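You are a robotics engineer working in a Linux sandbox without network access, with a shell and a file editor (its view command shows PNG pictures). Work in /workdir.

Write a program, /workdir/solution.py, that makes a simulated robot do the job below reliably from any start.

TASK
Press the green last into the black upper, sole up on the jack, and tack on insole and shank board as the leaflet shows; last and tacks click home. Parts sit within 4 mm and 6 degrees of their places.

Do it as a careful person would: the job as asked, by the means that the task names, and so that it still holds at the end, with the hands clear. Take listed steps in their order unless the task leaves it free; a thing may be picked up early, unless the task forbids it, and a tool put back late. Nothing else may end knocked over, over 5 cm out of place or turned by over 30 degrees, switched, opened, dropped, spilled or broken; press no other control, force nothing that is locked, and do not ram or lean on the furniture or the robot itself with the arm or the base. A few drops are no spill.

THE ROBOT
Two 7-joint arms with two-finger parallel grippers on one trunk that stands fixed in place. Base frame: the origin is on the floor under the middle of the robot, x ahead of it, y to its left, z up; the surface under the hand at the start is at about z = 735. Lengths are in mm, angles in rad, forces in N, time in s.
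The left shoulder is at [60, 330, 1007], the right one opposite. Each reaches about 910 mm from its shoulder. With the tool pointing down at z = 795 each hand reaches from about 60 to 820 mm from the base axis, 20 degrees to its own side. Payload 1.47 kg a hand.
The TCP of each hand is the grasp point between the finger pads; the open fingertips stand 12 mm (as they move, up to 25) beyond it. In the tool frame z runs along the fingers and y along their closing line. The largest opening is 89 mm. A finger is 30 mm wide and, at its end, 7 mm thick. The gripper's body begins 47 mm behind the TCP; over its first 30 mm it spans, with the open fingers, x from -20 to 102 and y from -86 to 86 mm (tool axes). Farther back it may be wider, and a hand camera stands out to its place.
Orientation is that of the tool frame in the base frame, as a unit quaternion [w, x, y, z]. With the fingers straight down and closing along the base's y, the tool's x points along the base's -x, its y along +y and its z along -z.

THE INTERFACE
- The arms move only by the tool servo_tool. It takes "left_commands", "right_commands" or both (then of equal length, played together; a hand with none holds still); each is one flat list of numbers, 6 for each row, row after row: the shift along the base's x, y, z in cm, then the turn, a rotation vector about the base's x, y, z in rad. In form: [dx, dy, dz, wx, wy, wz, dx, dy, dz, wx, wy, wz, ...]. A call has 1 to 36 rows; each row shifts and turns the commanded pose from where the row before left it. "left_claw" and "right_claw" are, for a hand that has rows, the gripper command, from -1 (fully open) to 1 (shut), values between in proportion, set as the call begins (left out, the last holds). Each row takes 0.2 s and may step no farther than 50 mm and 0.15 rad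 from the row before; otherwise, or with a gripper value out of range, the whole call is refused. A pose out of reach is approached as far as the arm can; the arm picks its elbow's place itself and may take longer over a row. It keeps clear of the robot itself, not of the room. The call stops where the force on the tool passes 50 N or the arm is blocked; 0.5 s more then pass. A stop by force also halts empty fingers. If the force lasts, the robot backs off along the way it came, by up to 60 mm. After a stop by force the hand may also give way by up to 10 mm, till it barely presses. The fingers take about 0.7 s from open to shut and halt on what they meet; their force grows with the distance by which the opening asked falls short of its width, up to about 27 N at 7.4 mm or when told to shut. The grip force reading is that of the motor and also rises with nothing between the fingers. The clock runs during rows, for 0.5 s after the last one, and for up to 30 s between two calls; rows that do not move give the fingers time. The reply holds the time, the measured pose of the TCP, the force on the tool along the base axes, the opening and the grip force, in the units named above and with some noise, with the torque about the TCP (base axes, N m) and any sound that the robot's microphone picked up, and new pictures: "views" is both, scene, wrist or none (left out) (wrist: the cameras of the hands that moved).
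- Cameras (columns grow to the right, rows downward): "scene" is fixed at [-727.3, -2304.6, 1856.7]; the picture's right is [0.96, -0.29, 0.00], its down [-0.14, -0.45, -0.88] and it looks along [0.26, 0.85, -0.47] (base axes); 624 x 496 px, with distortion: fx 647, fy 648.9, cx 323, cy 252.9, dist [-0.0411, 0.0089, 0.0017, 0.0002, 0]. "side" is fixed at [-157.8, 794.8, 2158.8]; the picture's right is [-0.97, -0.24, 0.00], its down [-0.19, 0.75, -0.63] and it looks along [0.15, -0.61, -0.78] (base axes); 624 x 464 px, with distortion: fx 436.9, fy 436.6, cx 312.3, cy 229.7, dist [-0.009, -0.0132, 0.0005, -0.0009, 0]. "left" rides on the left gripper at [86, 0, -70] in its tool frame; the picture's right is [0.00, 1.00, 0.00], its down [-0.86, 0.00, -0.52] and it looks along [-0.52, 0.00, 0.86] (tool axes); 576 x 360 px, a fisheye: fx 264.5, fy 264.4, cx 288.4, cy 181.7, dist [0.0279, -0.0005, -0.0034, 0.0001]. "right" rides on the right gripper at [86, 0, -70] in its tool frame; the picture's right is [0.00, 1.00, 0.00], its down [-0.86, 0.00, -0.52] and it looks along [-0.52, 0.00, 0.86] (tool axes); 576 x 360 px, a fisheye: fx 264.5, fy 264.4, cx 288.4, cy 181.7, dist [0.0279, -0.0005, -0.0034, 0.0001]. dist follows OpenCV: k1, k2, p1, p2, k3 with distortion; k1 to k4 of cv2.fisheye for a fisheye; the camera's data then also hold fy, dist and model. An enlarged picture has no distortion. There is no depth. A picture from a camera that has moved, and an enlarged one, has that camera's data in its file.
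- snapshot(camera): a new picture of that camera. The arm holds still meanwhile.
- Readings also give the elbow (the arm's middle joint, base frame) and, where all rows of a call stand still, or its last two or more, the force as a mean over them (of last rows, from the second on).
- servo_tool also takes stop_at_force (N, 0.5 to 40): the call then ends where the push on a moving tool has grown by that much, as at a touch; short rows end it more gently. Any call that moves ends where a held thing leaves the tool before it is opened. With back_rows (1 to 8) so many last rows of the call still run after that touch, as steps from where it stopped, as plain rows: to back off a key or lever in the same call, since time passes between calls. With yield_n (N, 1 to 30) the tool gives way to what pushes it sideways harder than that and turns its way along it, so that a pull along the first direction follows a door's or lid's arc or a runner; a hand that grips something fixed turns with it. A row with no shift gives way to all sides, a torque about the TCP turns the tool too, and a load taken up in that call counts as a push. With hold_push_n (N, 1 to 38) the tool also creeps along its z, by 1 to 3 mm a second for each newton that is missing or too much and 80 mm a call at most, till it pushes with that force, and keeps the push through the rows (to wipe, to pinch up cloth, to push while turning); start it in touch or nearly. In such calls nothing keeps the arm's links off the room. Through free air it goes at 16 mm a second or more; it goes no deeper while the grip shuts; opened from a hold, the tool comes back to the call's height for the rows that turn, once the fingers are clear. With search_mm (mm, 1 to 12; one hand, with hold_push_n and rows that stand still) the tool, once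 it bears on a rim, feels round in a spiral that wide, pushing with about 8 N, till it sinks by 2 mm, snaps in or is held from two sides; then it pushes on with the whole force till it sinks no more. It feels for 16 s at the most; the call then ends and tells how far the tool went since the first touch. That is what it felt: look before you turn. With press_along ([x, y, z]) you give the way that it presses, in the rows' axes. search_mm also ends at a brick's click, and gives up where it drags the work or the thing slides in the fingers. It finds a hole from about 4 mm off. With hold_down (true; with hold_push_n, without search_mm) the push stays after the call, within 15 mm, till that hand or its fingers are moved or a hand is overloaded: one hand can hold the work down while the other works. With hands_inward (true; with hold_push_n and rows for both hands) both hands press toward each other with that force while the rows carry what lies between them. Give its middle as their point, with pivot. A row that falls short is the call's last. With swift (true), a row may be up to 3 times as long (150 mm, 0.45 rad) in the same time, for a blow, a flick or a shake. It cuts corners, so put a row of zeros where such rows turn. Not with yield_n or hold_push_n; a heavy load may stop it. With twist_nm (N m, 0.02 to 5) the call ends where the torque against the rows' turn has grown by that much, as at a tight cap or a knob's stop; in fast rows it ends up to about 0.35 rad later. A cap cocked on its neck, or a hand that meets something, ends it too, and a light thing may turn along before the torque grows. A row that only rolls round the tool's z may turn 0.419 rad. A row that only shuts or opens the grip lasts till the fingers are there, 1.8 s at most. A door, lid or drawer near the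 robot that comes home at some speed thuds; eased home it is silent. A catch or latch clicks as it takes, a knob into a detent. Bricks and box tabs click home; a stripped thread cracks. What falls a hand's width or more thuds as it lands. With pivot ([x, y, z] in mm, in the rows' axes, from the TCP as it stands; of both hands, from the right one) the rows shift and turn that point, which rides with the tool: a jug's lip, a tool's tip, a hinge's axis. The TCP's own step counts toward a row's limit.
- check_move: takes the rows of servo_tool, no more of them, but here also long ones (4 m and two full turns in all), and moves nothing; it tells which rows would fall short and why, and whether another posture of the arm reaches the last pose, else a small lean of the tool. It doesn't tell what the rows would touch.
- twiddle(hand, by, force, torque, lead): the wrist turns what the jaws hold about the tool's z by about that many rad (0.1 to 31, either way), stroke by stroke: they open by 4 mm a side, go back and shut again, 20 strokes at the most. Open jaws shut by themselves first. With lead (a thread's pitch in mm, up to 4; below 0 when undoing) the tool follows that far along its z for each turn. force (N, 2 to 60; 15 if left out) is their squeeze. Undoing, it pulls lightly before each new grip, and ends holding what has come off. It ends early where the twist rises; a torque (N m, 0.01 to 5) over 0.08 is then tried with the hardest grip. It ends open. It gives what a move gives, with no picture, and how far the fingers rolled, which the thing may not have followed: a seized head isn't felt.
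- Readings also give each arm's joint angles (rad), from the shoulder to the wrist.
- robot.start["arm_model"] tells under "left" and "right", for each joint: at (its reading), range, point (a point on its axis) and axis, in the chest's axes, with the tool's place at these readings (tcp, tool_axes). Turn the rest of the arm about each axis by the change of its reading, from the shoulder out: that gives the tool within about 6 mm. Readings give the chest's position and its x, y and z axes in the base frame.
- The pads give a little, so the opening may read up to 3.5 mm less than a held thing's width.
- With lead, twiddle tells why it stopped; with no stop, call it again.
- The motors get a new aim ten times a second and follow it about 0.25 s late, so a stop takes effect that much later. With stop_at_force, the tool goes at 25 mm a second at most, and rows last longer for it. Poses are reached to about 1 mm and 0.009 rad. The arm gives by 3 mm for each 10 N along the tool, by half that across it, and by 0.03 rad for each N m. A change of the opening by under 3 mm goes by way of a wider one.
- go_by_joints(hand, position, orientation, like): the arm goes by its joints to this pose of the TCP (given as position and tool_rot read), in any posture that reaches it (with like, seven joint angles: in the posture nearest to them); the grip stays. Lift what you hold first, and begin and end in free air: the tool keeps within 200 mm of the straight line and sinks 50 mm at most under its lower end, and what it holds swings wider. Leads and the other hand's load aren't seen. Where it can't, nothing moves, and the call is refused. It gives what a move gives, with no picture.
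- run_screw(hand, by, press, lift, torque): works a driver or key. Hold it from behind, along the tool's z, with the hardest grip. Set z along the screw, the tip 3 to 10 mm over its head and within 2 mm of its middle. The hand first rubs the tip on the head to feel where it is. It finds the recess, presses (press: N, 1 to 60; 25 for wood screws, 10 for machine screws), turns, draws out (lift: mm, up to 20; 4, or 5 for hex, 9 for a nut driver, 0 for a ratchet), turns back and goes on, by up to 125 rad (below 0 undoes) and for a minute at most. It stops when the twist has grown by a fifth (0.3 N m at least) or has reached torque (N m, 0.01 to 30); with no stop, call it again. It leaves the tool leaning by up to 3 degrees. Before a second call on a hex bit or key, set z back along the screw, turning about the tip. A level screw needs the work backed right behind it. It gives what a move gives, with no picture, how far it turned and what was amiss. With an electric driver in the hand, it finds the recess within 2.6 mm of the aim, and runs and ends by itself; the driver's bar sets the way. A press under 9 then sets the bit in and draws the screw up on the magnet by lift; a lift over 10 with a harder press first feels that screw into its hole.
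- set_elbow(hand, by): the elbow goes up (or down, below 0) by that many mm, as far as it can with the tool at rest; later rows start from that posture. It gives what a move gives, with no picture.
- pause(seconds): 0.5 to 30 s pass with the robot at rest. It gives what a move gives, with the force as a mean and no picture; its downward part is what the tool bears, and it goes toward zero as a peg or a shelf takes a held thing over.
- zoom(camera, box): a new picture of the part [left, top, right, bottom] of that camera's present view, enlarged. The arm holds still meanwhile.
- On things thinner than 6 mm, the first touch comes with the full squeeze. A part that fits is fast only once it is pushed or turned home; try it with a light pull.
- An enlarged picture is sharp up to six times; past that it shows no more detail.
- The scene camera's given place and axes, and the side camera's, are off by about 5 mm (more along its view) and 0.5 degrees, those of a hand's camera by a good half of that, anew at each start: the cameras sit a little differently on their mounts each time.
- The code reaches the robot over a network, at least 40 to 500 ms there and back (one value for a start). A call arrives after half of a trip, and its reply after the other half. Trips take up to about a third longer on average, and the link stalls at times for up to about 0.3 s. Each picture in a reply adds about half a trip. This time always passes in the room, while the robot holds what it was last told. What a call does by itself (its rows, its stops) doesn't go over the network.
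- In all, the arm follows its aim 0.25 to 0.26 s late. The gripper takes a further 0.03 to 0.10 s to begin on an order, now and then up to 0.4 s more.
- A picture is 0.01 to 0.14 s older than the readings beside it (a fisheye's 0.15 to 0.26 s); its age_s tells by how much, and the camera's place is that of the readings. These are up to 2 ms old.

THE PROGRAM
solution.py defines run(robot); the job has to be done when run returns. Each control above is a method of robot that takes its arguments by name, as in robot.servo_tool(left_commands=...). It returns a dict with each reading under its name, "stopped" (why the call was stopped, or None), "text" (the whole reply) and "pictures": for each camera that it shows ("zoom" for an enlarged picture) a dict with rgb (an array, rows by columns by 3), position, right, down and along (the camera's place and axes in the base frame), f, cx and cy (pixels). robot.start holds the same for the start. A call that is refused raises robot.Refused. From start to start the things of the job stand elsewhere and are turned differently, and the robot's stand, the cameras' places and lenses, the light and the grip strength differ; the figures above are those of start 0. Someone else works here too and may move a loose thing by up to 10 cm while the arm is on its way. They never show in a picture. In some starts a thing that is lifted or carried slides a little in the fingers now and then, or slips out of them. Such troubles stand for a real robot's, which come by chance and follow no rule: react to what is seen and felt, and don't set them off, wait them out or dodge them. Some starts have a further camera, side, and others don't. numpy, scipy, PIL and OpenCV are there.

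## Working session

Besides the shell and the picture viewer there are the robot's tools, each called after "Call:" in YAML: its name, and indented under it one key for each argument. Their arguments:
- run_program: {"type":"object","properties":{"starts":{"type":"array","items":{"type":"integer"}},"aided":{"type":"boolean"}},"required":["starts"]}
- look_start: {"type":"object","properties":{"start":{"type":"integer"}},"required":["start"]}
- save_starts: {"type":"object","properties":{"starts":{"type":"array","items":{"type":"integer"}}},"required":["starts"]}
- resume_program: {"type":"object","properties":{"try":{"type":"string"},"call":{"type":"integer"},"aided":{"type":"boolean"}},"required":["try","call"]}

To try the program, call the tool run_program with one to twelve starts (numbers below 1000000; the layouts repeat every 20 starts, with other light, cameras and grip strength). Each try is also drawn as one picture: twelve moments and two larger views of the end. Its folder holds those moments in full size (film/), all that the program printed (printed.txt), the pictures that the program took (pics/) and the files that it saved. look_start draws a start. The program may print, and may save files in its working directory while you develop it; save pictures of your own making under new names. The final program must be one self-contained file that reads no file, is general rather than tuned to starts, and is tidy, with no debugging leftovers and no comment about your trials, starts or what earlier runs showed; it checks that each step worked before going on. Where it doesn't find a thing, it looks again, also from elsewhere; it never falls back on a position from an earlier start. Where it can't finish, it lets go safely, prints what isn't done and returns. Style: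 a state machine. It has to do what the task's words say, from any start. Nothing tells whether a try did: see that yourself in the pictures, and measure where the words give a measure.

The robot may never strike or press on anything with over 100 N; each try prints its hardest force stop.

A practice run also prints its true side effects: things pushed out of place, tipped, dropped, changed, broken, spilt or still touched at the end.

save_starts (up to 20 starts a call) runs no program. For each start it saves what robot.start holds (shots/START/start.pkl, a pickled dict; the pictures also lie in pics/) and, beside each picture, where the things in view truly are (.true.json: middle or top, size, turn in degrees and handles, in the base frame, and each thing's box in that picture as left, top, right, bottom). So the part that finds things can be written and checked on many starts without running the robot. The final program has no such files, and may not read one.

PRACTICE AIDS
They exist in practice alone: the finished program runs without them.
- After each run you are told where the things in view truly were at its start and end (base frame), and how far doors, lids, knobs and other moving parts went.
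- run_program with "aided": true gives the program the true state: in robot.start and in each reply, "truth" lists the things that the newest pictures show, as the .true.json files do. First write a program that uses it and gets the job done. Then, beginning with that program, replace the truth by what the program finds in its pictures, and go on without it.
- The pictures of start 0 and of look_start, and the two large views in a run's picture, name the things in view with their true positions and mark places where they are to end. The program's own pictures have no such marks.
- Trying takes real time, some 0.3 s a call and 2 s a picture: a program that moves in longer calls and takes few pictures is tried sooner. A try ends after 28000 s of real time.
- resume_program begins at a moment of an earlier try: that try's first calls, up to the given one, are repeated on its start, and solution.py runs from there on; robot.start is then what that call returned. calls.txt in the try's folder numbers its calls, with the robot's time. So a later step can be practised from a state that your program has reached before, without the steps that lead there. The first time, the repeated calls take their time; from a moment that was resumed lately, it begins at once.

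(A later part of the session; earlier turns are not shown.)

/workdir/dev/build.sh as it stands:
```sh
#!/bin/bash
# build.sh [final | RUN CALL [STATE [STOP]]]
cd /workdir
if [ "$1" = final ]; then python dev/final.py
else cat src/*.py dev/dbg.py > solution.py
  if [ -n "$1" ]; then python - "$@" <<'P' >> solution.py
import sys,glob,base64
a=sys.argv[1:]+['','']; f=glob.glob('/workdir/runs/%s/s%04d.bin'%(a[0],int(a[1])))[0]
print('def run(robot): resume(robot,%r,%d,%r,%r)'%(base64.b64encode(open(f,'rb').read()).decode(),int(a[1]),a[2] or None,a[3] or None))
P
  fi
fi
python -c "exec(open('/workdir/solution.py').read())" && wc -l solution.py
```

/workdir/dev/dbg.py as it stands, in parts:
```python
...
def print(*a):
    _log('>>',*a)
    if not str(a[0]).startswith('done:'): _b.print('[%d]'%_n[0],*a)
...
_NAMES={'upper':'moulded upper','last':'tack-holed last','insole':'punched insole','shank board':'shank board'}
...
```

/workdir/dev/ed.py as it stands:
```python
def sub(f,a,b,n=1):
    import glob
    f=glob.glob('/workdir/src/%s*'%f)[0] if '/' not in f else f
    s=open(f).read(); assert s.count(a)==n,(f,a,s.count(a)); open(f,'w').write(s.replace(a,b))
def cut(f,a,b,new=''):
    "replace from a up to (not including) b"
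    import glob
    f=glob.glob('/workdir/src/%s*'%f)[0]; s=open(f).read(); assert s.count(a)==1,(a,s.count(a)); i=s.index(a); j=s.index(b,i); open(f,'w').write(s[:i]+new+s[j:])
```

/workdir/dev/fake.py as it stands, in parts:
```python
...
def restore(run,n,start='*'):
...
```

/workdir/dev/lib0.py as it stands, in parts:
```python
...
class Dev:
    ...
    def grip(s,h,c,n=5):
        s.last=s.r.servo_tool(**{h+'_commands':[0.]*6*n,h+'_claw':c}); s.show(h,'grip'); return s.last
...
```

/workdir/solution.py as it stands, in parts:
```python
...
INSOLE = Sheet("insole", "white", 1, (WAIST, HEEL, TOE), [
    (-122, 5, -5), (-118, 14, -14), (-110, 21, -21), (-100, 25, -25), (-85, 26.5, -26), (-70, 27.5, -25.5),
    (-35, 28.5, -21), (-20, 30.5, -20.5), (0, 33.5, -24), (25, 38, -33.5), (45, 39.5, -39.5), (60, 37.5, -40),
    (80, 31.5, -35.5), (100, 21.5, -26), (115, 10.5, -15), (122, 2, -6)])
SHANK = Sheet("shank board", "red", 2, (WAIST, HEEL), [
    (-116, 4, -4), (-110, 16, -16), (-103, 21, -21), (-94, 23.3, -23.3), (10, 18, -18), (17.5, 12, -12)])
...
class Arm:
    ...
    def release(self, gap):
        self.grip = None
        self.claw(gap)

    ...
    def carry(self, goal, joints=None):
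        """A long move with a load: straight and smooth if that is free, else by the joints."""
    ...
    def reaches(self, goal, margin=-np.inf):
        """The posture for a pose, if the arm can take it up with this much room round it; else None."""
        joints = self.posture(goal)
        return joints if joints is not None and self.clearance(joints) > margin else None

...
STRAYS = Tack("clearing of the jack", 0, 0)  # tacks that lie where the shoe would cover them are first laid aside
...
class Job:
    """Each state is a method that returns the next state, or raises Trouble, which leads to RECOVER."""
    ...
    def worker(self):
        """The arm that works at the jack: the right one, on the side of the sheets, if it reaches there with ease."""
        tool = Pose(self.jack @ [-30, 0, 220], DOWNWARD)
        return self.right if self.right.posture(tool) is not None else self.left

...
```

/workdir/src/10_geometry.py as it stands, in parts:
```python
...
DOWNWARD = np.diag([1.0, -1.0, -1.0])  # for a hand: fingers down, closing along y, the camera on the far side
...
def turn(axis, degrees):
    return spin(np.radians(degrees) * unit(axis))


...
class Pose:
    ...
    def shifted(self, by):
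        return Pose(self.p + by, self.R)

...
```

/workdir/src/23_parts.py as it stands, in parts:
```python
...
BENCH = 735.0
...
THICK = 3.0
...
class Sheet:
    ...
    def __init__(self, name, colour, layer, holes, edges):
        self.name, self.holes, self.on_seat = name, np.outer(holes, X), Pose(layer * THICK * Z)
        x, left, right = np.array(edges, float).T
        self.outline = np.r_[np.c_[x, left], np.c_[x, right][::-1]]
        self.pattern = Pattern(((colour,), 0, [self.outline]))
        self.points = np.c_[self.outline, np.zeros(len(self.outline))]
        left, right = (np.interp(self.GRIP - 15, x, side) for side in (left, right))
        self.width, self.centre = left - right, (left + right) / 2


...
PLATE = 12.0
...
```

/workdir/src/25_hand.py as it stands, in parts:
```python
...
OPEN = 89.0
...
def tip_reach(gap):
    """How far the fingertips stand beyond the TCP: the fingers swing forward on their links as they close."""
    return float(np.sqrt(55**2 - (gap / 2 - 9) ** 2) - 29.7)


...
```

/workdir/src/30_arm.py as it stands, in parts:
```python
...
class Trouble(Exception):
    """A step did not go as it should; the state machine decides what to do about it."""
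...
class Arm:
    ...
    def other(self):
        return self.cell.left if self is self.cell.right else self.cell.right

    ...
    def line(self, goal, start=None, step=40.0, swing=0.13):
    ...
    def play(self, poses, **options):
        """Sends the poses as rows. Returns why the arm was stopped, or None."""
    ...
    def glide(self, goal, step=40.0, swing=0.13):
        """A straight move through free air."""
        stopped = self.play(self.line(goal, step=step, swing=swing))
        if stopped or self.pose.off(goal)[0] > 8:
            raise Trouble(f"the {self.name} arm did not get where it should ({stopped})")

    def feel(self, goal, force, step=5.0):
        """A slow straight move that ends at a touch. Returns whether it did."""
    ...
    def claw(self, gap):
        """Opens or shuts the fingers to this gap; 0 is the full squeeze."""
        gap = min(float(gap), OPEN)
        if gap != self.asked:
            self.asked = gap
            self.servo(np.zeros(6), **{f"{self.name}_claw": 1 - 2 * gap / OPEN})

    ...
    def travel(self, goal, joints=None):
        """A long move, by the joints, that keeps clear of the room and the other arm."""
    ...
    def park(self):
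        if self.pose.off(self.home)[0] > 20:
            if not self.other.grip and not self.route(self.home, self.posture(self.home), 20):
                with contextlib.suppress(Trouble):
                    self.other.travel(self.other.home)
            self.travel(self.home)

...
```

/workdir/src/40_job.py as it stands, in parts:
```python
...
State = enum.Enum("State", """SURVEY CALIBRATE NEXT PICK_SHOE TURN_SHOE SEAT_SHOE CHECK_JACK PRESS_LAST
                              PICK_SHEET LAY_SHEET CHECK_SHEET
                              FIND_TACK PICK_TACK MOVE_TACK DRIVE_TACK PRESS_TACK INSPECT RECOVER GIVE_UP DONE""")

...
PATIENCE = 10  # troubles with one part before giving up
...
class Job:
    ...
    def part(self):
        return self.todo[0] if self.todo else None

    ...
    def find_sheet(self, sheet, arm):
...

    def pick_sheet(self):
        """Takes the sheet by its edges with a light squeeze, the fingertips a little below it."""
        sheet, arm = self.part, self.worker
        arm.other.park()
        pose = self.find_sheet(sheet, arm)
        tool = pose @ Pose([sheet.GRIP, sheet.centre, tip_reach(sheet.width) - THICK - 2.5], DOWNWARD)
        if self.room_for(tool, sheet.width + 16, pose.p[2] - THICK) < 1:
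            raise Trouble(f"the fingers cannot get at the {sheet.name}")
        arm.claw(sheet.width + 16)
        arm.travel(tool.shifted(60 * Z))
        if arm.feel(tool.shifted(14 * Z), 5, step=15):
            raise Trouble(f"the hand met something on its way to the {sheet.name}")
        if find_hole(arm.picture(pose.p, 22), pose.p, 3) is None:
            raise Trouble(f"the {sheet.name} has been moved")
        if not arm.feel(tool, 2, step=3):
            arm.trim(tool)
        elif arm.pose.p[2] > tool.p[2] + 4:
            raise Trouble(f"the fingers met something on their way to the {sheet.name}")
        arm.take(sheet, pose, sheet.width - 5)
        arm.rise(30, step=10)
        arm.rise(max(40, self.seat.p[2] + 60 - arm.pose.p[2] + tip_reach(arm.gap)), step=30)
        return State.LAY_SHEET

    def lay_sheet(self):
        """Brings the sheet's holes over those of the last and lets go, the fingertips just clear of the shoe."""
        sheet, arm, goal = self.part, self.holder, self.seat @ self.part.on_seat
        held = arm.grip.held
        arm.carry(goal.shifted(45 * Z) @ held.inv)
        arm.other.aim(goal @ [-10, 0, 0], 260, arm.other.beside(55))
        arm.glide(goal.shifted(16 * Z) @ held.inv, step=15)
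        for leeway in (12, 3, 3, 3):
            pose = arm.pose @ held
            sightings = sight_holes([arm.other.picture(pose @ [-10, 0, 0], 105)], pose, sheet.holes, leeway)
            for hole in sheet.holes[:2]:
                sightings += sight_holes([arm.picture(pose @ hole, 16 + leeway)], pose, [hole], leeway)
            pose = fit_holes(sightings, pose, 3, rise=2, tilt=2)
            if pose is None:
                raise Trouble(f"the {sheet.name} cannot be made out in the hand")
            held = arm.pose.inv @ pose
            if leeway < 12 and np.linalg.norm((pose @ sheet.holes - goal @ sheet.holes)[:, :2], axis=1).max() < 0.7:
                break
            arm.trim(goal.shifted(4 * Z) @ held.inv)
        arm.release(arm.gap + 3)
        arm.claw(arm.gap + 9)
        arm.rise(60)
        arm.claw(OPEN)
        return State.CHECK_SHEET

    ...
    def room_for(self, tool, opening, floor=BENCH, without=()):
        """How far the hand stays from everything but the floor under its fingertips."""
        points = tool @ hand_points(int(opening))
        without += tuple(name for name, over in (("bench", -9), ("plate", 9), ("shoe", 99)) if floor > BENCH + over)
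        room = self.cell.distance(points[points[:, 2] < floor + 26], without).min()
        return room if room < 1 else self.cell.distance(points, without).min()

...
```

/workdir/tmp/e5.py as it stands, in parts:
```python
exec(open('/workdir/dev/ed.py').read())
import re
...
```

View /workdir/tmp/m.png

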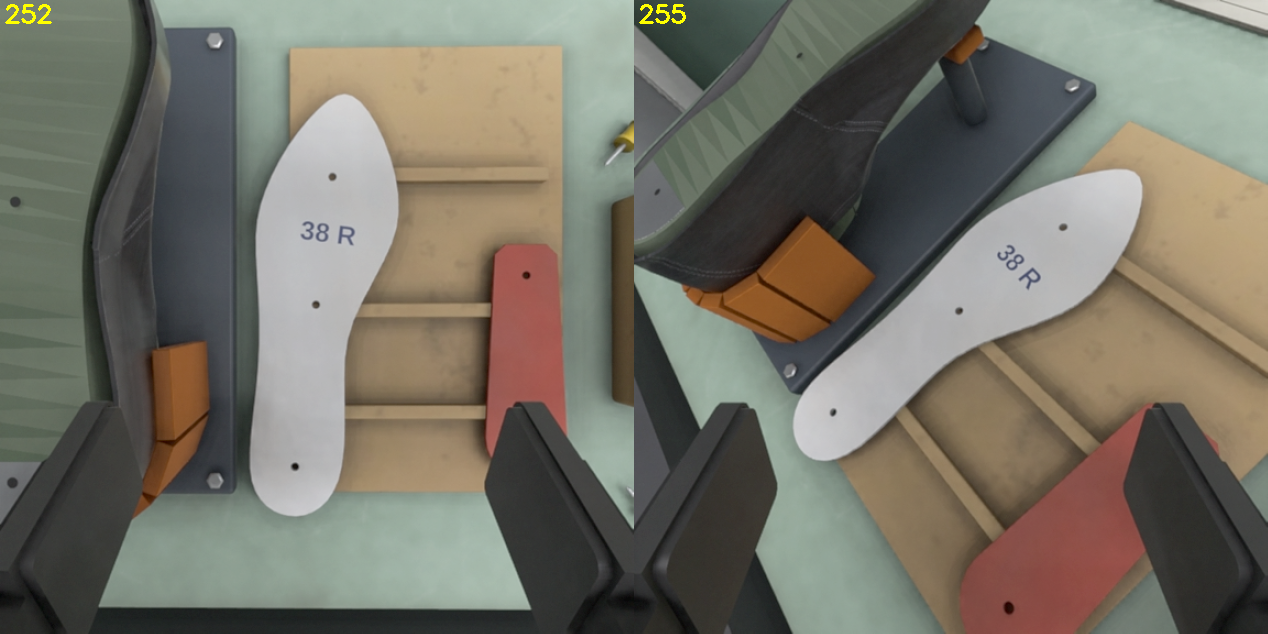

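```bash
cd /workdir && cat dev/drops.py dev/dbg.py; grep -l -i "drag" bak/*/* dev/* tmp/*.py 2>/dev/null; cat src/10_geometry.py | sed -n 1,100p
```

```text
# ---- practice drops
_play=Arm.play; _plan=None; _rng=None
def _dropping(self,poses,**o):
    global _plan,_rng
    job=_job[0]
    if self.grip and _plan is None:
        _rng=np.random.default_rng(int(abs(self.cell.robot.start['left_position'][0])*10)+SEED); _plan=[] if job.jack.p[0]>600 and SPARE0 else choose_drops(_rng)
        _log('practice drops',_plan)
    hit=[d for d in _plan or [] if self.grip and d[0]==self.grip.part.name and d[1]==_tag[0] and len(poses)>d[3]]
    if not hit or o: return _play(self,poses,**o)
    _plan.remove(hit[0]); k=max(1,int(hit[0][2]*len(poses)))
    _play(self,poses[:k])
    rows=[np.r_[(b.p-a.p)/10,rotvec(b.R@a.R.T)]*.5 for a,b in zip(poses[k-1:],poses[k:k+2])]+[np.zeros(6)]*5
    self.cell.call('servo_tool',**{self.name+'_commands':np.ravel(rows).tolist(),self.name+'_claw':-1})
    self.cell.call('pause',seconds=1)
    self.cell.call('servo_tool',**{self.name+'_commands':[0.]*6,self.name+'_claw':1-2*self.asked/OPEN})
    job.troubles[job.part]-=.9
    return 'practice drop at %s'%self.pose.p.round()
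Arm.play=_dropping


# ---- development only
import os as _os, pickle as _pk, traceback as _tb, time as _tm
np.set_printoptions(precision=1,suppress=True,linewidth=200)
import builtins as _b
def _log(*a):
    with open('log.txt','a') as f: _b.print(*a,file=f)
def print(*a):
    _log('>>',*a)
    if not str(a[0]).startswith('done:'): _b.print('[%d]'%_n[0],*a)
_n=[0]; _truth={}; _tag=['']; _job=[None]
_call=Cell.call; _wall={}; _t0=_tm.time()
def _logged(self,control,**a):
    _n[0]+=1
    t0=_tm.time(); s0=self.reply['time_s']
    try: r=_call(self,control,**a); _w=_wall.setdefault(control,[0,0,0]); _w[0]+=1; _w[1]+=_tm.time()-t0; _w[2]+=self.reply['time_s']-s0
    except Trouble as e: _n[0]-=1; _log('   [%d]'%_n[0],str(e)[:200],*([np.round(getattr(self,a['hand']).joints,2).tolist(),np.round(a['like'],2).tolist()] if 'like' in a else [])); raise
    if r.get('truth') is not None and r.get('pictures'):
        seen={}
        for t in r['truth']: seen.setdefault(t['name'],[]).append(t)
        _truth.update(seen)
    snd=[l for l in r['text'].split('\n') if l.startswith('heard')]
    st=r['stopped'] or ''
    if 'as much as was asked' in st: st='touch %s'%[h.pose.p for h in self.arms if h.name+'_commands' in a][0]
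    if st or snd: _log('   [%d]'%_n[0],st[:120],*snd)
    return r
Cell.call=_logged
_pic=Arm.picture
def _saved(self,*a,**k):
    v=_pic(self,*a,**k); v.n=_n[0]; v.tag=_tag[0]; v.arm=self.name
    v.tools={h.name:(h.pose.p,h.pose.R,h.gap) for h in(self,self.other)}; v.truth=dict(_truth)
    d=dict(v.__dict__); d['tones']=None; d['given']=(v.given.p,v.given.R); d['pose']=(v.pose.p,v.pose.R); d['rgb']=cv2.imencode('.png',v.rgb)[1]
    _pk.dump(d,open('v%04d.pkl'%_n[0],'wb')); return v
Arm.picture=_saved
def ps(P): return 'None' if P is None else '%s r%s'%(P.p.round(1),np.degrees(rotvec(P.R)).round(1))
def psu(P): return '%s r%s'%(P.p.round(1),np.degrees(rotvec(P.R@DOWNWARD)).round(1))
def tr(*names):
    for n in names:
        for t in _truth.get(n,[]): _log('   truth',n,t['centre'],t['yaw'],t['tilt'])
_NAMES={'upper':'moulded upper','last':'tack-holed last','insole':'punched insole','shank board':'shank board'}
def _spy(name,fmt):
    f=globals()[name]
    def g(*a,**k):
        r=f(*a,**k); s=fmt(r,*a)
        if s: _log('   [%d] %s'%(_n[0],name),s)
        return r
    globals()[name]=g
_spy('fit_shape',lambda r,s,*a: None if s is SPOOL else '%.2f mid %s %s'%(r[0],r[1]@s.middle,(ps if r[1].R[2,2]>-.5 else psu)(r[1])))
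_spy('fit_holes',lambda r,s,*a: 'n%d %s miss %s'%(len(s),ps(r),r and np.abs(hole_misses(s,r)).reshape(-1,2).max(1)))
_spy('fit_mount',lambda r,s,*a: 'n%s %s miss %.2f'%([len(x) for x in s],ps(r[0]),r[1]))
_spy('fit_tack',lambda r,*a: 'None' if r is None else 'head %s az %.0f el %.0f'%(r@SPOOL.middle,heading(r.R[:,0]),np.degrees(np.arcsin(r.R[2,0]))))
_spy('fit_held_tack',lambda r,v,t,*a: 'None' if r is None else 'tip %s in tool %s askew %.1f'%(t@r@(PIN*X),r@(PIN*X),angle(t.R@r.R[:,0],-Z)))
_spy('triangulate',lambda r,*a: str(r) if _tag[0]=='DRIVE_TACK' else None)
_take=Arm.take
def _took(self,*a):
    try: _take(self,*a)
    finally: _log('   [%d] take'%_n[0],self.name,self.pose.p,'gap %.1f asked %.1f'%(self.gap,self.asked))
Arm.take=_took
_carry=Arm.carry
def _carried(self,*a):
    n=_n[0]; _carry(self,*a)
    if _tag[0] in('DRIVE_TACK','MOVE_TACK','TURN_SHOE','SEAT_SHOE'): _log('   [%d] carried in %d calls'%(_n[0],_n[0]-n),np.round(self.joints,1).tolist(),'room %.0f'%self.clearance(self.joints))
Arm.carry=_carried
def _enc(o):
    if isinstance(o,(Pose,Block,Prism,Plan,View)): return ('obj',type(o).__name__,{k:_enc(v) for k,v in o.__dict__.items() if k!='tones'})
    if isinstance(o,(Shoe,Sheet,Tack)): return ('part',o.name)
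    if isinstance(o,Arm): return ('arm',o.name)
    if isinstance(o,Grip): return ('grip',[_enc(x) for x in o])
    if isinstance(o,dict): return ('dict',[(_enc(k),_enc(v)) for k,v in o.items()])
    if isinstance(o,(list,tuple)): return ('list',[_enc(x) for x in o])
    return ('raw',o)
def _dec(e,job):
    if e[0]=='obj':
        C=globals()[e[1]]; o=C.__new__(C); o.__dict__.update({k:_dec(v,job) for k,v in e[2].items()}); o.tones=None; return o
    if e[0]=='part': return [p for p in(STRAYS,UPPER,LAST,INSOLE,SHANK,*TACKS) if p.name==e[1]][0]
    if e[0]=='arm': return getattr(job,e[1])
    if e[0]=='grip': return Grip(*[_dec(x,job) for x in e[1]])
    if e[0]=='dict': return {_dec(k,job):_dec(v,job) for k,v in e[1]}
    if e[0]=='list': return [_dec(x,job) for x in e[1]]
    return e[1]
def _wrap(name):
    f=getattr(Job,name.lower())
    def g(self):
        _tag[0]=name; _job[0]=self
        if name!='NEXT': _log('%d t%.0f %s'%(_n[0],self.cell.reply['time_s'],name),self.part.name if self.part else '')
        if name!='NEXT' and _n[0] and not _os.path.exists('s%04d.bin'%_n[0]):
            st={k:getattr(self,k) for k in('todo','uncalibrated','rounds','heads','seen','jack','seat','tack')}
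            st['blocks']={k:v for k,v in self.blocks.items() if k not in('jack','plate')}
            st['arms']=[(a.mount,a.grip,a.asked) for a in self.cell.arms]; st['mats']=[a.mat for a in self.cell.arms]; st['state']=name; st['heard']=self.cell.clicks; st['readings']=[(a.joints,a.pose,a.gap) for a in self.cell.arms]
            st['mat']=None if self.plan is None else np.packbits(self.plan.mat)
            import zlib; open('s%04d.bin'%_n[0],'wb').write(zlib.compress(_pk.dumps(_enc(st))))
        try: return f(self)
        except Trouble: raise
        except Exception: _log(_tb.format_exc()[-900:]); raise
        finally:
            if name.startswith(('CHECK','PRESS_LAST','PICK_S','SEAT','TURN')) and self.part: tr(*[_NAMES[p.name] for p in(UPPER,LAST,INSOLE,SHANK) if p.name==_was[0]])
            _was[0]=self.part.name if self.part else ''
    setattr(Job,name.lower(),g)
_was=['']
for _s in State:
    if _s is not State.DONE: _wrap(_s.name)
def resume(robot,blob,n,state=None,stop=None):
    import zlib,base64
    job=Job(robot); st=_dec(_pk.loads(zlib.decompress(base64.b64decode(blob))),job); _n[0]=n
    for k in('todo','uncalibrated','rounds','heads','seen','jack','seat','tack'): setattr(job,k,st[k])
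    job.blocks.update(st['blocks']); job.blocks.update(jack_blocks(job.jack)); job.cell.still=False; job.cell.clicks=st.get('heard',0)
    for a,(m,g,k) in zip(job.cell.arms,st['arms']): a.mount,a.grip,a.asked=m,g,k
    for a,m in zip(job.cell.arms,st.get('mats',[np.array([5,-.16,-.1])]*2)): a.mat=m
    P=Plan.__new__(Plan); P.middle=np.array([560,0,BENCH]); P.grain=4.; P.points=level_grid(P.middle,620,4.); P.mat=np.unpackbits(st['mat'])[:311*311].reshape(311,311)>0
    job.plan=P
    if isinstance(job.part,Tack): job.views=[None]
    first_state=getattr(job,(state or st['state']).lower()); job.survey=first_state
    if stop: setattr(job,stop.lower(),lambda:State.DONE)
    job.run()
_run=Job.run
def _timed(self):
    try: _run(self)
    finally: open('timing.txt','w').write('start %s wall %.0f cpu %.0f %s'%(_tm.strftime('%H:%M:%S',_tm.gmtime(_t0)),_tm.time()-_t0,_tm.process_time(),{k:np.round(v).tolist() for k,v in _wall.items()}))
Job.run=_timed
_travel=Arm.travel
def _travelled(self,goal,joints=None):
    q=self.posture(goal) if joints is None else joints
    if q is not None and self.clearance(q)<6: _log('   [%d] tight goal %.0f'%(_n[0],self.clearance(q)),_tag[0])
    _travel(self,goal,joints)
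Arm.travel=_travelled
"""Lasts a shoe: the upper goes sole up on the jack, the last into it, and insole and shank board are tacked on.

Everything is found with the two hand cameras. The work is a state machine, Job, at the end of the file.
"""

import collections
import contextlib
import enum
import functools
import itertools

import cv2
import numpy as np
from scipy import ndimage
from scipy.interpolate import PchipInterpolator
from scipy.spatial import cKDTree
from scipy.spatial.distance import cdist
from scipy.spatial.transform import Rotation

# ---------------------------------------------------------------- geometry (mm, base frame)

X, Y, Z = np.eye(3)
DOWNWARD = np.diag([1.0, -1.0, -1.0])  # for a hand: fingers down, closing along y, the camera on the far side


def first(pair):
    return pair[0]


def unit(v):
    v = np.asarray(v, float)
    return v / np.maximum(np.linalg.norm(v, axis=-1, keepdims=True), 1e-12)


def spin(vector):
    return Rotation.from_rotvec(vector).as_matrix()


def turn(axis, degrees):
    return spin(np.radians(degrees) * unit(axis))


def rotvec(R):
    return Rotation.from_matrix(R).as_rotvec()


def angle(a, b):
    return float(np.degrees(np.arccos(np.clip(unit(a) @ unit(b), -1, 1))))


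def heading(v):
    return float(np.degrees(np.arctan2(v[1], v[0])))


def frame(x, z):
    """The rotation with this z axis whose x axis is as near to x as can be."""
    z = unit(z)
    x = unit(x - z * (z @ x))
    return np.column_stack([x, np.cross(z, x), z])


class Pose:
    def __init__(self, p=(0, 0, 0), R=np.eye(3)):
        self.p, self.R = np.array(p, float), np.array(R, float)

    def __matmul__(self, other):
        if isinstance(other, Pose):
            return Pose(self @ other.p, self.R @ other.R)
        return np.asarray(other, float) @ self.R.T + self.p

    @property
    def inv(self):
        return Pose(-self.R.T @ self.p, self.R.T)

    def shifted(self, by):
        return Pose(self.p + by, self.R)

    def nudged(self, step):
        """Shifted by step[:3] and turned about its origin by step[3:], in the base's axes."""
        return Pose(self.p + step[:3], spin(step[3:]) @ self.R)

    def off(self, other):
        """Distance (mm) and angle (degrees) to another pose."""
        return float(np.linalg.norm(self.p - other.p)), float(np.degrees(np.linalg.norm(rotvec(self.R @ other.R.T))))


class View:
    """A picture from a hand's camera.

    The mount is the correction to the place given for the camera; mat holds the tones that the mat usually has in it.
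    """

    def __init__(self, picture, given, mount, mat=None, hands=()):
        self.rgb, self.mat, self.hands = np.asarray(picture["rgb"]), mat, list(hands)
        self.given, self.pose = given, given @ mount
        self.f = float(picture["f"])
        self.centre = np.array([picture["cx"], picture["cy"]], float)
        self.fisheye = np.array(picture["dist"], float) if picture.get("model") == "fisheye" else None
        self.tones = None
```

```bash
cd /workdir && cat > tmp/e.py <<'E'
exec(open('/workdir/dev/ed.py').read())
sub('40_','''                              PICK_SHEET LAY_SHEET CHECK_SHEET
''','''                              PICK_SHEET SLIDE_SHEET LAY_SHEET CHECK_SHEET
''')
sub('40_','''    def pick_sheet(self):
        """Takes the sheet by its edges with a light squeeze, the fingertips a little below it."""
        sheet, arm = self.part, self.worker
        arm.other.park()
        pose = self.find_sheet(sheet, arm)
        tool = pose @ Pose([sheet.GRIP, sheet.centre, tip_reach(sheet.width) - THICK - 2.5], DOWNWARD)
        if self.room_for(tool, sheet.width + 16, pose.p[2] - THICK) < 1:
            raise Trouble(f"the fingers cannot get at the {sheet.name}")
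        arm.claw(sheet.width + 16)
''','''    def room_at_sheet(self, pose):
        return self.room_for(pose @ self.part.grip, self.part.width + 16, pose.p[2] - THICK)

    def pick_sheet(self):
        """Takes the sheet by its edges with a light squeeze, the fingertips a little below it."""
        sheet, arm = self.part, self.worker
        arm.other.park()
        pose = self.find_sheet(sheet, arm)
        if self.room_at_sheet(pose) < 1:
            self.seen[sheet] = pose
            return State.SLIDE_SHEET
        tool = pose @ sheet.grip
        arm.claw(sheet.width + 16)
''')
sub('40_','''    def lay_sheet(self):
''','''    def slide_sheet(self):
        """Draws a sheet that has fallen too close to the jack back along the rails, with shut fingers resting on it."""
        sheet, arm, pose = self.part, self.worker, self.seen[self.part]
        middle = pose @ sheet.points.mean(0)
        away = np.sign(middle[1] - self.jack.p[1]) * Y
        shifts = [by * away for by in range(15, 70, 5) if self.room_at_sheet(pose.shifted(by * away)) > 10]
        tips = (Pose(middle + 10 * away, turn(X, -lean * away[1])) for lean in (0, 12, 24))
        tools = [tool for tool in (tip @ Pose(tip_reach(0) * Z, DOWNWARD) for tip in tips)
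                 if self.room_for(tool, 0, middle[2]) > 8]
        if not shifts or not tools or middle[2] < BENCH + PLATE:
            raise Trouble(f"the fingers cannot get at the {sheet.name}")
        arm.claw(0)
        arm.travel(tools[0] @ Pose(-60 * Z))
        if arm.feel(tools[0] @ Pose(-15 * Z), 5, step=15) or not arm.feel(tools[0] @ Pose(5 * Z), 2, step=2):
            raise Trouble(f"the fingers did not come down on the {sheet.name}")
        arm.play(arm.line(arm.pose.shifted(shifts[0]), step=4), hold_push_n=2)
        arm.glide(arm.pose @ Pose(-80 * Z), step=20)
        arm.claw(OPEN)
        self.seen[sheet] = pose.shifted(shifts[0])
        self.troubles[sheet] += 1
        return State.PICK_SHEET if self.troubles[sheet] < PATIENCE else State.GIVE_UP

    def lay_sheet(self):
''')
sub('23_','''        self.width, self.centre = left - right, (left + right) / 2
''','''        self.width = left - right
        self.grip = Pose([self.GRIP, (left + right) / 2, tip_reach(self.width) - THICK - 2.5], DOWNWARD)
''')
E
python tmp/e.py; grep -n "\.centre\b" src/* | grep -v "view\.centre\|self\.centre)" ; git mv 2>/dev/null; mv src/25_hand.py src/22d_hand.py; head -5 src/22d_hand.py; head -4 src/22c_tables.py | cut -c1-100; cat dev/final.py; grep -n "25_" dev/* | head
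```

```text
src/10_geometry.py:97:        self.centre = np.array([picture["cx"], picture["cy"]], float)
src/10_geometry.py:108:            return self.f * q[..., :2] / np.maximum(q[..., 2:], 1) + self.centre
src/10_geometry.py:110:        return self.f * q[..., :2] / r * self._bend(np.minimum(np.arctan2(r, q[..., 2:]), 1.6)) + self.centre


# ---------------------------------------------------------------- the gripper

OPEN = 89.0
# ---------------------------------------------------------------- the shapes of the upper and the l

UPPER_SHAPE = loft([
    [-0.8, 0.1, 71.1, 0.0, 0.0, 0.0, 0.0, 0.0, 0.0, 0.0],
import glob,re
s='\n\n\n'.join(open(f).read().strip('\n') for f in sorted(glob.glob('/workdir/src/*.py')))+'\n'
open('/workdir/solution.py','w').write(s)
```

```bash
cd /workdir && cat > dev/sheetdrops.py <<'E'

# ---- practice: sheets let go on their way to the jack
PATIENCE=5
_left={}; _rng=[None]; _lay=Job.lay_sheet
def _dropped(self):
    sheet,arm=self.part,self.holder
    if _rng[0] is None: _rng[0]=np.random.default_rng(int(abs(self.cell.robot.start['left_position'][0])*10)+SEED)
    g=_rng[0]; todo=_left.setdefault(sheet,list(DROPS[sheet.name]))
    if not todo: return _lay(self)
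    aside=g.uniform(*todo.pop(0)); pose=arm.pose@arm.grip.held; goal=self.seat@sheet.on_seat
    share=np.clip(1-aside/max(goal.p[1]-pose.p[1],1),0,1)
    to=Pose([pose.p[0]+share*(goal.p[0]-pose.p[0])+g.uniform(-22,8),goal.p[1]-aside,pose.p[2]],turn(Z,g.uniform(-8,8)))
    try: arm.carry(to@arm.grip.held.inv)
    except Trouble as e: print('real slip',e)
    else: arm.release(OPEN); print('practice drop',sheet.name,'aside %.0f'%aside)
    self.troubles[sheet]=0; self.seen[sheet]=Pose(np.r_[to.p[:2],BENCH+17],to.R); self.views=[]
    return State.PICK_SHEET if not arm.grip else State.RECOVER
Job.lay_sheet=_dropped
_find=Job.find_sheet
def _found(self,sheet,arm):
    try: p=None; p=_find(self,sheet,arm); return p
    finally:
        t=_truth[_NAMES[sheet.name]][0]
        print('  true rel',(np.array(t['centre'])-self.jack.p).round(),t['yaw'],t['tilt'],'| fit',p and (p@sheet.points.mean(0)-self.jack.p).round(),p and 'room %.0f'%self.room_at_sheet(p))
Job.find_sheet=_found
_ft=Job.find_tack
Job.find_tack=lambda self: _ft(self) if self.part is STRAYS else State.DONE
E
dev/build.sh && cat dev/sheetdrops.py >> solution.py && echo "SEED=1; DROPS={'insole':[(100,112),(90,102),(78,92)],'shank board':[(98,110),(88,100),(70,88)]}" >> solution.py && python -c "exec(open('/workdir/solution.py').read())"
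cat > tmp/t13.py <<'E'
exec(open('/workdir/dev/fake.py').read())
for st in (200,206,208,203):
    L=[l for l in open('/workdir/runs/037_start%d/log.txt'%st) if 'PICK_SHEET insole' in l]
    job=restore(37,int(L[0].split()[0]),st)
    for sheet in (INSOLE,SHANK):
      job.todo[0]=sheet; out=[]
      for aside in (125,115,105,95,85,75,65):
        pose=Pose(job.jack.p+[-20,-aside,17],turn(Z,-3)); middle=pose@sheet.points.mean(0); away=-Y
        shifts=[by for by in range(15,70,5) if job.room_at_sheet(pose.shifted(by*away))>10]
        tools=[Pose(middle+10*away,turn(X,lean))@Pose(tip_reach(0)*Z,DOWNWARD) for lean in (0,12,24)]
        out.append((aside,round(job.room_at_sheet(pose)),shifts[:1],[round(job.room_for(t,0,middle[2])) for t in tools],[int(job.worker.reaches(t@Pose(-60*Z),0) is not None) for t in tools]))
      print(st,job.worker.name,sheet.name,*out)
E
python tmp/t13.py
```

```text
2339 solution.py
200 left insole (125, 4, [15], [23, 47, 67], [0, 0, 0]) (115, -4, [20], [13, 37, 57], [0, 0, 0]) (105, -13, [30], [3, 28, 47], [0, 0, 0]) (95, -18, [40], [-3, 18, 37], [0, 0, 0]) (85, -7, [50], [-10, 8, 27], [0, 0, 0]) (75, -17, [60], [-18, -1, 17], [0, 0, 0]) (65, -27, [], [-20, -11, 7], [0, 0, 0])
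200 left shank board (125, 9, [15], [21, 45, 64], [0, 0, 0]) (115, -1, [15], [11, 35, 54], [0, 0, 0]) (105, -10, [25], [1, 25, 44], [0, 0, 0]) (95, -18, [35], [-6, 16, 34], [0, 0, 0]) (85, -2, [45], [-13, 6, 24], [0, 0, 0]) (75, -12, [55], [-19, -3, 14], [0, 0, 0]) (65, -22, [65], [-20, -13, 4], [0, 0, 0])
206 right insole (125, 4, [15], [23, 47, 67], [1, 1, 1]) (115, -4, [20], [13, 37, 57], [1, 1, 1]) (105, -13, [30], [3, 28, 47], [1, 1, 1]) (95, -18, [40], [-3, 18, 37], [0, 1, 1]) (85, -7, [50], [-10, 8, 27], [0, 1, 1]) (75, -17, [60], [-18, -1, 17], [0, 0, 1]) (65, -27, [], [-20, -11, 7], [0, 0, 1])
206 right shank board (125, 9, [15], [21, 45, 64], [1, 1, 1]) (115, -1, [15], [11, 35, 54], [1, 1, 1]) (105, -10, [25], [1, 25, 44], [1, 1, 1]) (95, -18, [35], [-6, 16, 34], [0, 1, 1]) (85, -2, [45], [-13, 6, 24], [0, 1, 1]) (75, -12, [55], [-19, -3, 14], [0, 0, 1]) (65, -22, [65], [-20, -13, 4], [0, 0, 1])
208 right insole (125, 4, [15], [23, 47, 67], [1, 1, 1]) (115, -4, [20], [13, 37, 57], [1, 1, 1]) (105, -13, [30], [3, 28, 47], [1, 1, 1]) (95, -18, [40], [-3, 18, 37], [0, 1, 1]) (85, -7, [50], [-10, 8, 27], [0, 1, 1]) (75, -17, [60], [-18, -1, 17], [0, 0, 1]) (65, -27, [], [-20, -11, 7], [0, 0, 1])
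208 right shank board (125, 9, [15], [21, 45, 64], [1, 1, 1]) (115, -1, [15], [11, 35, 54], [1, 1, 1]) (105, -10, [25], [1, 25, 44], [1, 1, 1]) (95, -18, [35], [-6, 16, 34], [0, 1, 1]) (85, -2, [45], [-13, 6, 24], [0, 1, 1]) (75, -12, [55], [-19, -3, 14], [0, 0, 1]) (65, -22, [65], [-20, -13, 4], [0, 0, 0])
203 right insole (125, 4, [15], [23, 47, 67], [1, 1, 1]) (115, -4, [20], [13, 37, 57], [1, 1, 1]) (105, -13, [30], [3, 28, 47], [1, 1, 1]) (95, -18, [40], [-3, 18, 37], [0, 1, 1]) (85, -7, [50], [-10, 8, 27], [0, 1, 1]) (75, -17, [60], [-18, -1, 17], [0, 0, 1]) (65, -27, [], [-20, -11, 7], [0, 0, 1])
203 right shank board (125, 9, [15], [21, 45, 64], [1, 1, 1]) (115, -1, [15], [11, 35, 54], [1, 1, 1]) (105, -10, [25], [1, 25, 44], [1, 1, 1]) (95, -18, [35], [-6, 16, 34], [0, 1, 1]) (85, -2, [45], [-13, 6, 24], [0, 1, 1]) (75, -12, [55], [-19, -3, 14], [0, 0, 1]) (65, -22, [65], [-20, -13, 4], [0, 0, 1])
```

Call:
run_program:
  starts: [320,322,323,324,327,328,329,331,332,333,337,338]
  aided: true

```text
start 320: the program ran to its end; ended at 1222 s after 679 calls; force stops 0; side effects: none; picture: runs/040_start320/film.png
truly, at the start (base frame, mm): moulded upper middle [683.0, 230.0, 773.0], turned 2.0 degrees; punched insole middle [619.0, -32.0, 750.0], turned -1.0 degrees; shank board middle [563.0, -120.0, 750.0], turned -1.0 degrees; tack-holed last middle [660.0, 357.0, 777.0], turned 0.0 degrees; insole tack middle [499.0, 73.0, 741.0], turned 143.0 degrees; insole tack middle [505.0, -193.0, 741.0], turned -67.0 degrees; insole tack middle [748.0, -184.0, 741.0], turned 106.0 degrees; steel shank strip middle [560.0, -288.0, 750.0], turned 0.0 degrees; insole rest middle [618.0, -66.0, 742.0], turned -91.0 degrees; tack block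 middle [630.0, -200.0, 746.0], turned -90.0 degrees
truly, at the end (base frame, mm): moulded upper middle [660.0, 106.0, 820.0], turned 1.0 degrees; punched insole middle [661.0, 106.0, 861.0], turned 0.0 degrees; shank board middle [595.0, -10.0, 746.0], turned 2.0 degrees; tack-holed last middle [660.0, 106.0, 817.0], turned 1.0 degrees; insole tack middle [482.0, 210.0, 741.0], turned 85.0 degrees; insole tack middle [505.0, -193.0, 741.0], turned -67.0 degrees; insole tack middle [748.0, -184.0, 741.0], turned 106.0 degrees; chestnut lift middle [520.0, -375.0, 752.0], turned 0.0 degrees; steel shank strip middle [560.0, -288.0, 750.0], turned 0.0 degrees; ribbed heel tip middle [598.0, -375.0, 753.0], turned -90.0 degrees; soling parts board middle [635.0, -390.0, 742.0], turned -90.0 degrees; left-foot leather outsole middle [635.0, -479.0, 751.0], turned 0.0 degrees; tan lift middle [674.0, -375.0, 752.0], turned 0.0 degrees
[129] SEAT_SHOE: the right arm was stopped on its way (stopped in row 9 (right hand): the held thing left the tool; the commanded pose is now the measured one)
[273]   true rel [ -36. -137.   15.] -1.0 0 | fit [ -43. -136.   16.] room 18
[287] practice drop insole aside 108
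[293]   true rel [ -44. -111.   15.] -5.0 0 | fit [ -52. -109.   16.] room -9
[307]   true rel [ -44. -125.   15.] -3.0 0 | fit [ -52. -124.   16.] room 4
[316] PICK_SHEET: the left arm did not get where it should (stopped in row 3 (left hand): the held thing left the tool; the commanded pose is now the measured one)
[346]   true rel [ -46. -129.   15.] -7.0 0 | fit [ -53. -127.   17.] room 4
[360] practice drop insole aside 92
[366]   true rel [-39. -96.  14.] -1.0 18 | fit [-47. -95.  15.] room -18
[380]   true rel [ -40. -123.   15.] 1.0 0 | fit [ -47. -123.   16.] room 7
[393] practice drop insole aside 85
[399]   true rel [-49. -88.  15.] -9.0 2 | fit [-56. -86.  16.] room -9
[413]   true rel [ -49. -122.   15.] -6.0 0 | fit [ -56. -121.   16.] room -1
[426]   true rel [ -50. -133.   15.] -4.0 0 | fit [ -57. -132.   16.] room 11
[491]   true rel [ -92. -222.   15.] -3.0 0 | fit [-108. -222.   16.] room 109
[505] practice drop shank board aside 98
[544]   true rel [-59. -90.  10.] -1.0 25 | fit [-39. -90.  10.] room -1
[544] SLIDE_SHEET: the fingers cannot get at the shank board
[577]   true rel [-59. -90.  10.] -1.0 25 | fit None None
[577] PICK_SHEET: the shank board is not where it was seen
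[610]   true rel [-59. -90.  10.] -1.0 25 | fit [-39. -90.  11.] room -20
[610] SLIDE_SHEET: the fingers cannot get at the shank board
[643]   true rel [-59. -90.  10.] -1.0 25 | fit [-39. -90.  10.] room -1
[643] SLIDE_SHEET: the fingers cannot get at the shank board
[670]   true rel [-59. -90.  10.] -1.0 25 | fit [-75. -89.  15.] room -1
[678] not done: shank board, waist tack, heel tack, toe tack

start 322: the program ran to its end; ended at 800 s after 424 calls; force stops 0; side effects: wl last on the floor; picture: runs/040_start322/film.png
truly, at the start (base frame, mm): moulded upper middle [373.0, 288.0, 773.0], turned 1.0 degrees; punched insole middle [400.0, 20.0, 750.0], turned 0.0 degrees; shank board middle [345.0, -70.0, 750.0], turned 0.0 degrees; tack-holed last middle [454.0, 409.0, 777.0], turned 2.0 degrees; insole tack middle [282.0, -153.0, 741.0], turned 97.0 degrees; insole tack middle [369.0, -120.0, 741.0], turned 126.0 degrees; insole tack middle [530.0, -155.0, 741.0], turned 175.0 degrees; cork filler middle [435.0, -238.0, 751.0], turned 0.0 degrees; tack block middle [380.0, -150.0, 746.0], turned -90.0 degrees; steel shank strip middle [310.0, -238.0, 750.0], turned 0.0 degrees; tan lift middle [424.0, -325.0, 752.0], turned 0.0 degrees; ribbed heel tip middle [348.0, -325.0, 753.0], turned -90.0 degrees; dark lift middle [502.0, -325.0, 752.0], turned 0.0 degrees; insole rest middle [400.0, -15.0, 742.0], turned -90.0 degrees; soling parts board middle [385.0, -340.0, 742.0], turned -90.0 degrees; chestnut lift middle [270.0, -325.0, 752.0], turned 0.0 degrees
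truly, at the end (base frame, mm): moulded upper middle [413.0, 157.0, 820.0], turned 1.0 degrees; punched insole middle [400.0, 20.0, 750.0], turned 0.0 degrees; shank board middle [345.0, -70.0, 750.0], turned 0.0 degrees; tack-holed last middle [289.0, 728.0, 34.0], turned -56.0 degrees; insole tack middle [282.0, -153.0, 741.0], turned 97.0 degrees; insole tack middle [369.0, -120.0, 741.0], turned 126.0 degrees; insole tack middle [530.0, -155.0, 741.0], turned 175.0 degrees; ribbed heel tip middle [348.0, -325.0, 753.0], turned -90.0 degrees; left-foot leather outsole middle [385.0, -430.0, 751.0], turned 0.0 degrees; tan lift middle [424.0, -325.0, 752.0], turned 0.0 degrees; chestnut lift middle [270.0, -325.0, 752.0], turned 0.0 degrees; soling parts board middle [385.0, -340.0, 742.0], turned -90.0 degrees; steel shank strip middle [310.0, -238.0, 750.0], turned 0.0 degrees; dark lift middle [502.0, -325.0, 752.0], turned 0.0 degrees; cork filler middle [435.0, -238.0, 751.0], turned 0.0 degrees; star nut middle [575.0, -445.0, 744.0], turned 90.0 degrees
[142] TURN_SHOE: the left arm was stopped on its way (stopped in row 9 (left hand): the held thing left the tool; the commanded pose is now the measured one)
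[199] PICK_SHOE: the left arm did not get where it should (stopped in row 8 (left hand): the held thing left the tool; the commanded pose is now the measured one)
[259] TURN_SHOE: the left arm was stopped on its way (stopped in row 15 (left hand): the held thing left the tool; the commanded pose is now the measured one)
[325] TURN_SHOE: the right arm has no way to [ 339.  297. 1078.]
[375] PICK_SHOE: the last is not where it was seen
[423] PICK_SHOE: the last is not where it was seen
[423] not done: last, insole, shank board, waist tack, heel tack, toe tack

start 323: the program ran to its end; ended at 976 s after 518 calls; force stops 0; side effects: none; picture: runs/040_start323/film.png
truly, at the start (base frame, mm): moulded upper middle [555.0, 139.0, 773.0], turned -1.0 degrees; punched insole middle [508.0, -123.0, 750.0], turned 2.0 degrees; shank board middle [456.0, -215.0, 750.0], turned 2.0 degrees; tack-holed last middle [547.0, 260.0, 777.0], turned -1.0 degrees; insole tack middle [423.0, -282.0, 741.0], turned 35.0 degrees; insole tack middle [613.0, -308.0, 741.0], turned 162.0 degrees; insole tack middle [657.0, -289.0, 741.0], turned 63.0 degrees; steel shank strip middle [460.0, -388.0, 750.0], turned 0.0 degrees; insole rest middle [509.0, -158.0, 742.0], turned -88.0 degrees; tack block middle [530.0, -300.0, 746.0], turned -90.0 degrees; chestnut lift middle [420.0, -475.0, 752.0], turned 0.0 degrees; cork filler middle [585.0, -388.0, 751.0], turned 0.0 degrees; ribbed heel tip middle [498.0, -475.0, 753.0], turned -90.0 degrees
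truly, at the end (base frame, mm): moulded upper middle [560.0, 6.0, 821.0], turned 0.0 degrees; punched insole middle [561.0, 5.0, 861.0], turned 0.0 degrees; shank board middle [476.0, -73.0, 743.0], turned 0.0 degrees; tack-holed last middle [560.0, 6.0, 817.0], turned 0.0 degrees; insole tack middle [423.0, -282.0, 741.0], turned 35.0 degrees; insole tack middle [613.0, -308.0, 741.0], turned 162.0 degrees; insole tack middle [657.0, -289.0, 741.0], turned 63.0 degrees; steel shank strip middle [460.0, -388.0, 750.0], turned 0.0 degrees; chestnut lift middle [420.0, -475.0, 752.0], turned 0.0 degrees; ribbed heel tip middle [498.0, -475.0, 753.0], turned -90.0 degrees; tack block middle [530.0, -300.0, 746.0], turned -90.0 degrees; cork filler middle [585.0, -388.0, 751.0], turned 0.0 degrees; soling parts board middle [535.0, -490.0, 742.0], turned -90.0 degrees; tan lift middle [574.0, -475.0, 752.0], turned 0.0 degrees; left-foot leather outsole middle [535.0, -579.0, 751.0], turned 0.0 degrees; insole rest middle [517.0, -164.0, 742.0], turned -89.0 degrees
[188]   true rel [ -48. -129.   15.] 2.0 0 | fit [ -55. -129.   17.] room 13
[201] practice drop insole aside 104
[207]   true rel [ -35. -106.   15.] -3.0 0 | fit [ -41. -105.   17.] room -12
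[220]   true rel [ -34. -126.   15.] -3.0 0 | fit [ -40. -124.   16.] room 4
[232] practice drop insole aside 99
[238]   true rel [ -41. -105.   15.] -10.0 0 | fit [ -47. -103.   17.] room -18
[251]   true rel [ -40. -131.   15.] -9.0 0 | fit [ -46. -129.   17.] room 3
[265] practice drop insole aside 89
[271]   true rel [-20. -95.  15.] -14.0 0 | fit [-26. -92.  16.] room -9
[284]   true rel [ -19. -136.   15.] -13.0 0 | fit [ -25. -134.   17.] room 5
[329]   true rel [ -95. -218.   15.] 0.0 0 | fit [-110. -217.   17.] room 104
[342] practice drop shank board aside 106
[348]   true rel [ -65. -106.   15.] 0.0 0 | fit [ -80. -106.   16.] room -7
[361]   true rel [ -64. -123.   15.] 1.0 0 | fit [ -80. -123.   17.] room 10
[373] practice drop shank board aside 93
[379]   true rel [-80. -79.   8.] 0.0 18 | fit [-96. -79.   9.] room -6
[379] SLIDE_SHEET: the fingers cannot get at the shank board
[406]   true rel [-80. -79.   8.] 0.0 18 | fit [-95. -79.  10.] room -6
[406] SLIDE_SHEET: the fingers cannot get at the shank board
[433]   true rel [-80. -79.   8.] 0.0 18 | fit [-96. -79.   9.] room -6
[433] SLIDE_SHEET: the fingers cannot get at the shank board
[460]   true rel [-80. -79.   8.] 0.0 18 | fit [-95. -79.   9.] room -6
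[460] SLIDE_SHEET: the fingers cannot get at the shank board
[487]   true rel [-80. -79.   8.] 0.0 18 | fit [-95. -79.   9.] room -6
[487] SLIDE_SHEET: the fingers cannot get at the shank board
[514]   true rel [-80. -79.   8.] 0.0 18 | fit [-96. -79.   9.] room -6
[514] SLIDE_SHEET: the fingers cannot get at the shank board
[514] not done: shank board, waist tack, heel tack, toe tack

start 324: the program ran to its end; ended at 1084 s after 578 calls; force stops 0; side effects: none; picture: runs/040_start324/film.png
truly, at the start (base frame, mm): moulded upper middle [376.0, 196.0, 773.0], turned 1.0 degrees; punched insole middle [412.0, -74.0, 750.0], turned 0.0 degrees; shank board middle [357.0, -164.0, 750.0], turned 0.0 degrees; tack-holed last middle [393.0, 319.0, 777.0], turned -6.0 degrees; insole tack middle [316.0, -264.0, 757.0], turned 90.0 degrees; insole tack middle [299.0, -220.0, 741.0], turned -85.0 degrees; insole tack middle [489.0, -234.0, 741.0], turned -122.0 degrees; insole rest middle [412.0, -109.0, 742.0], turned -90.0 degrees; lasting leaflet middle [675.0, 36.0, 868.0], turned -86.0 degrees; cork filler middle [435.0, -338.0, 751.0], turned 0.0 degrees; tack block middle [356.0, -264.0, 746.0], turned -90.0 degrees; steel shank strip middle [310.0, -338.0, 750.0], turned 0.0 degrees; tan lift middle [424.0, -425.0, 752.0], turned 0.0 degrees; ribbed heel tip middle [348.0, -425.0, 753.0], turned -90.0 degrees; dark lift middle [502.0, -425.0, 752.0], turned 0.0 degrees; soling parts board middle [385.0, -440.0, 742.0], turned -90.0 degrees
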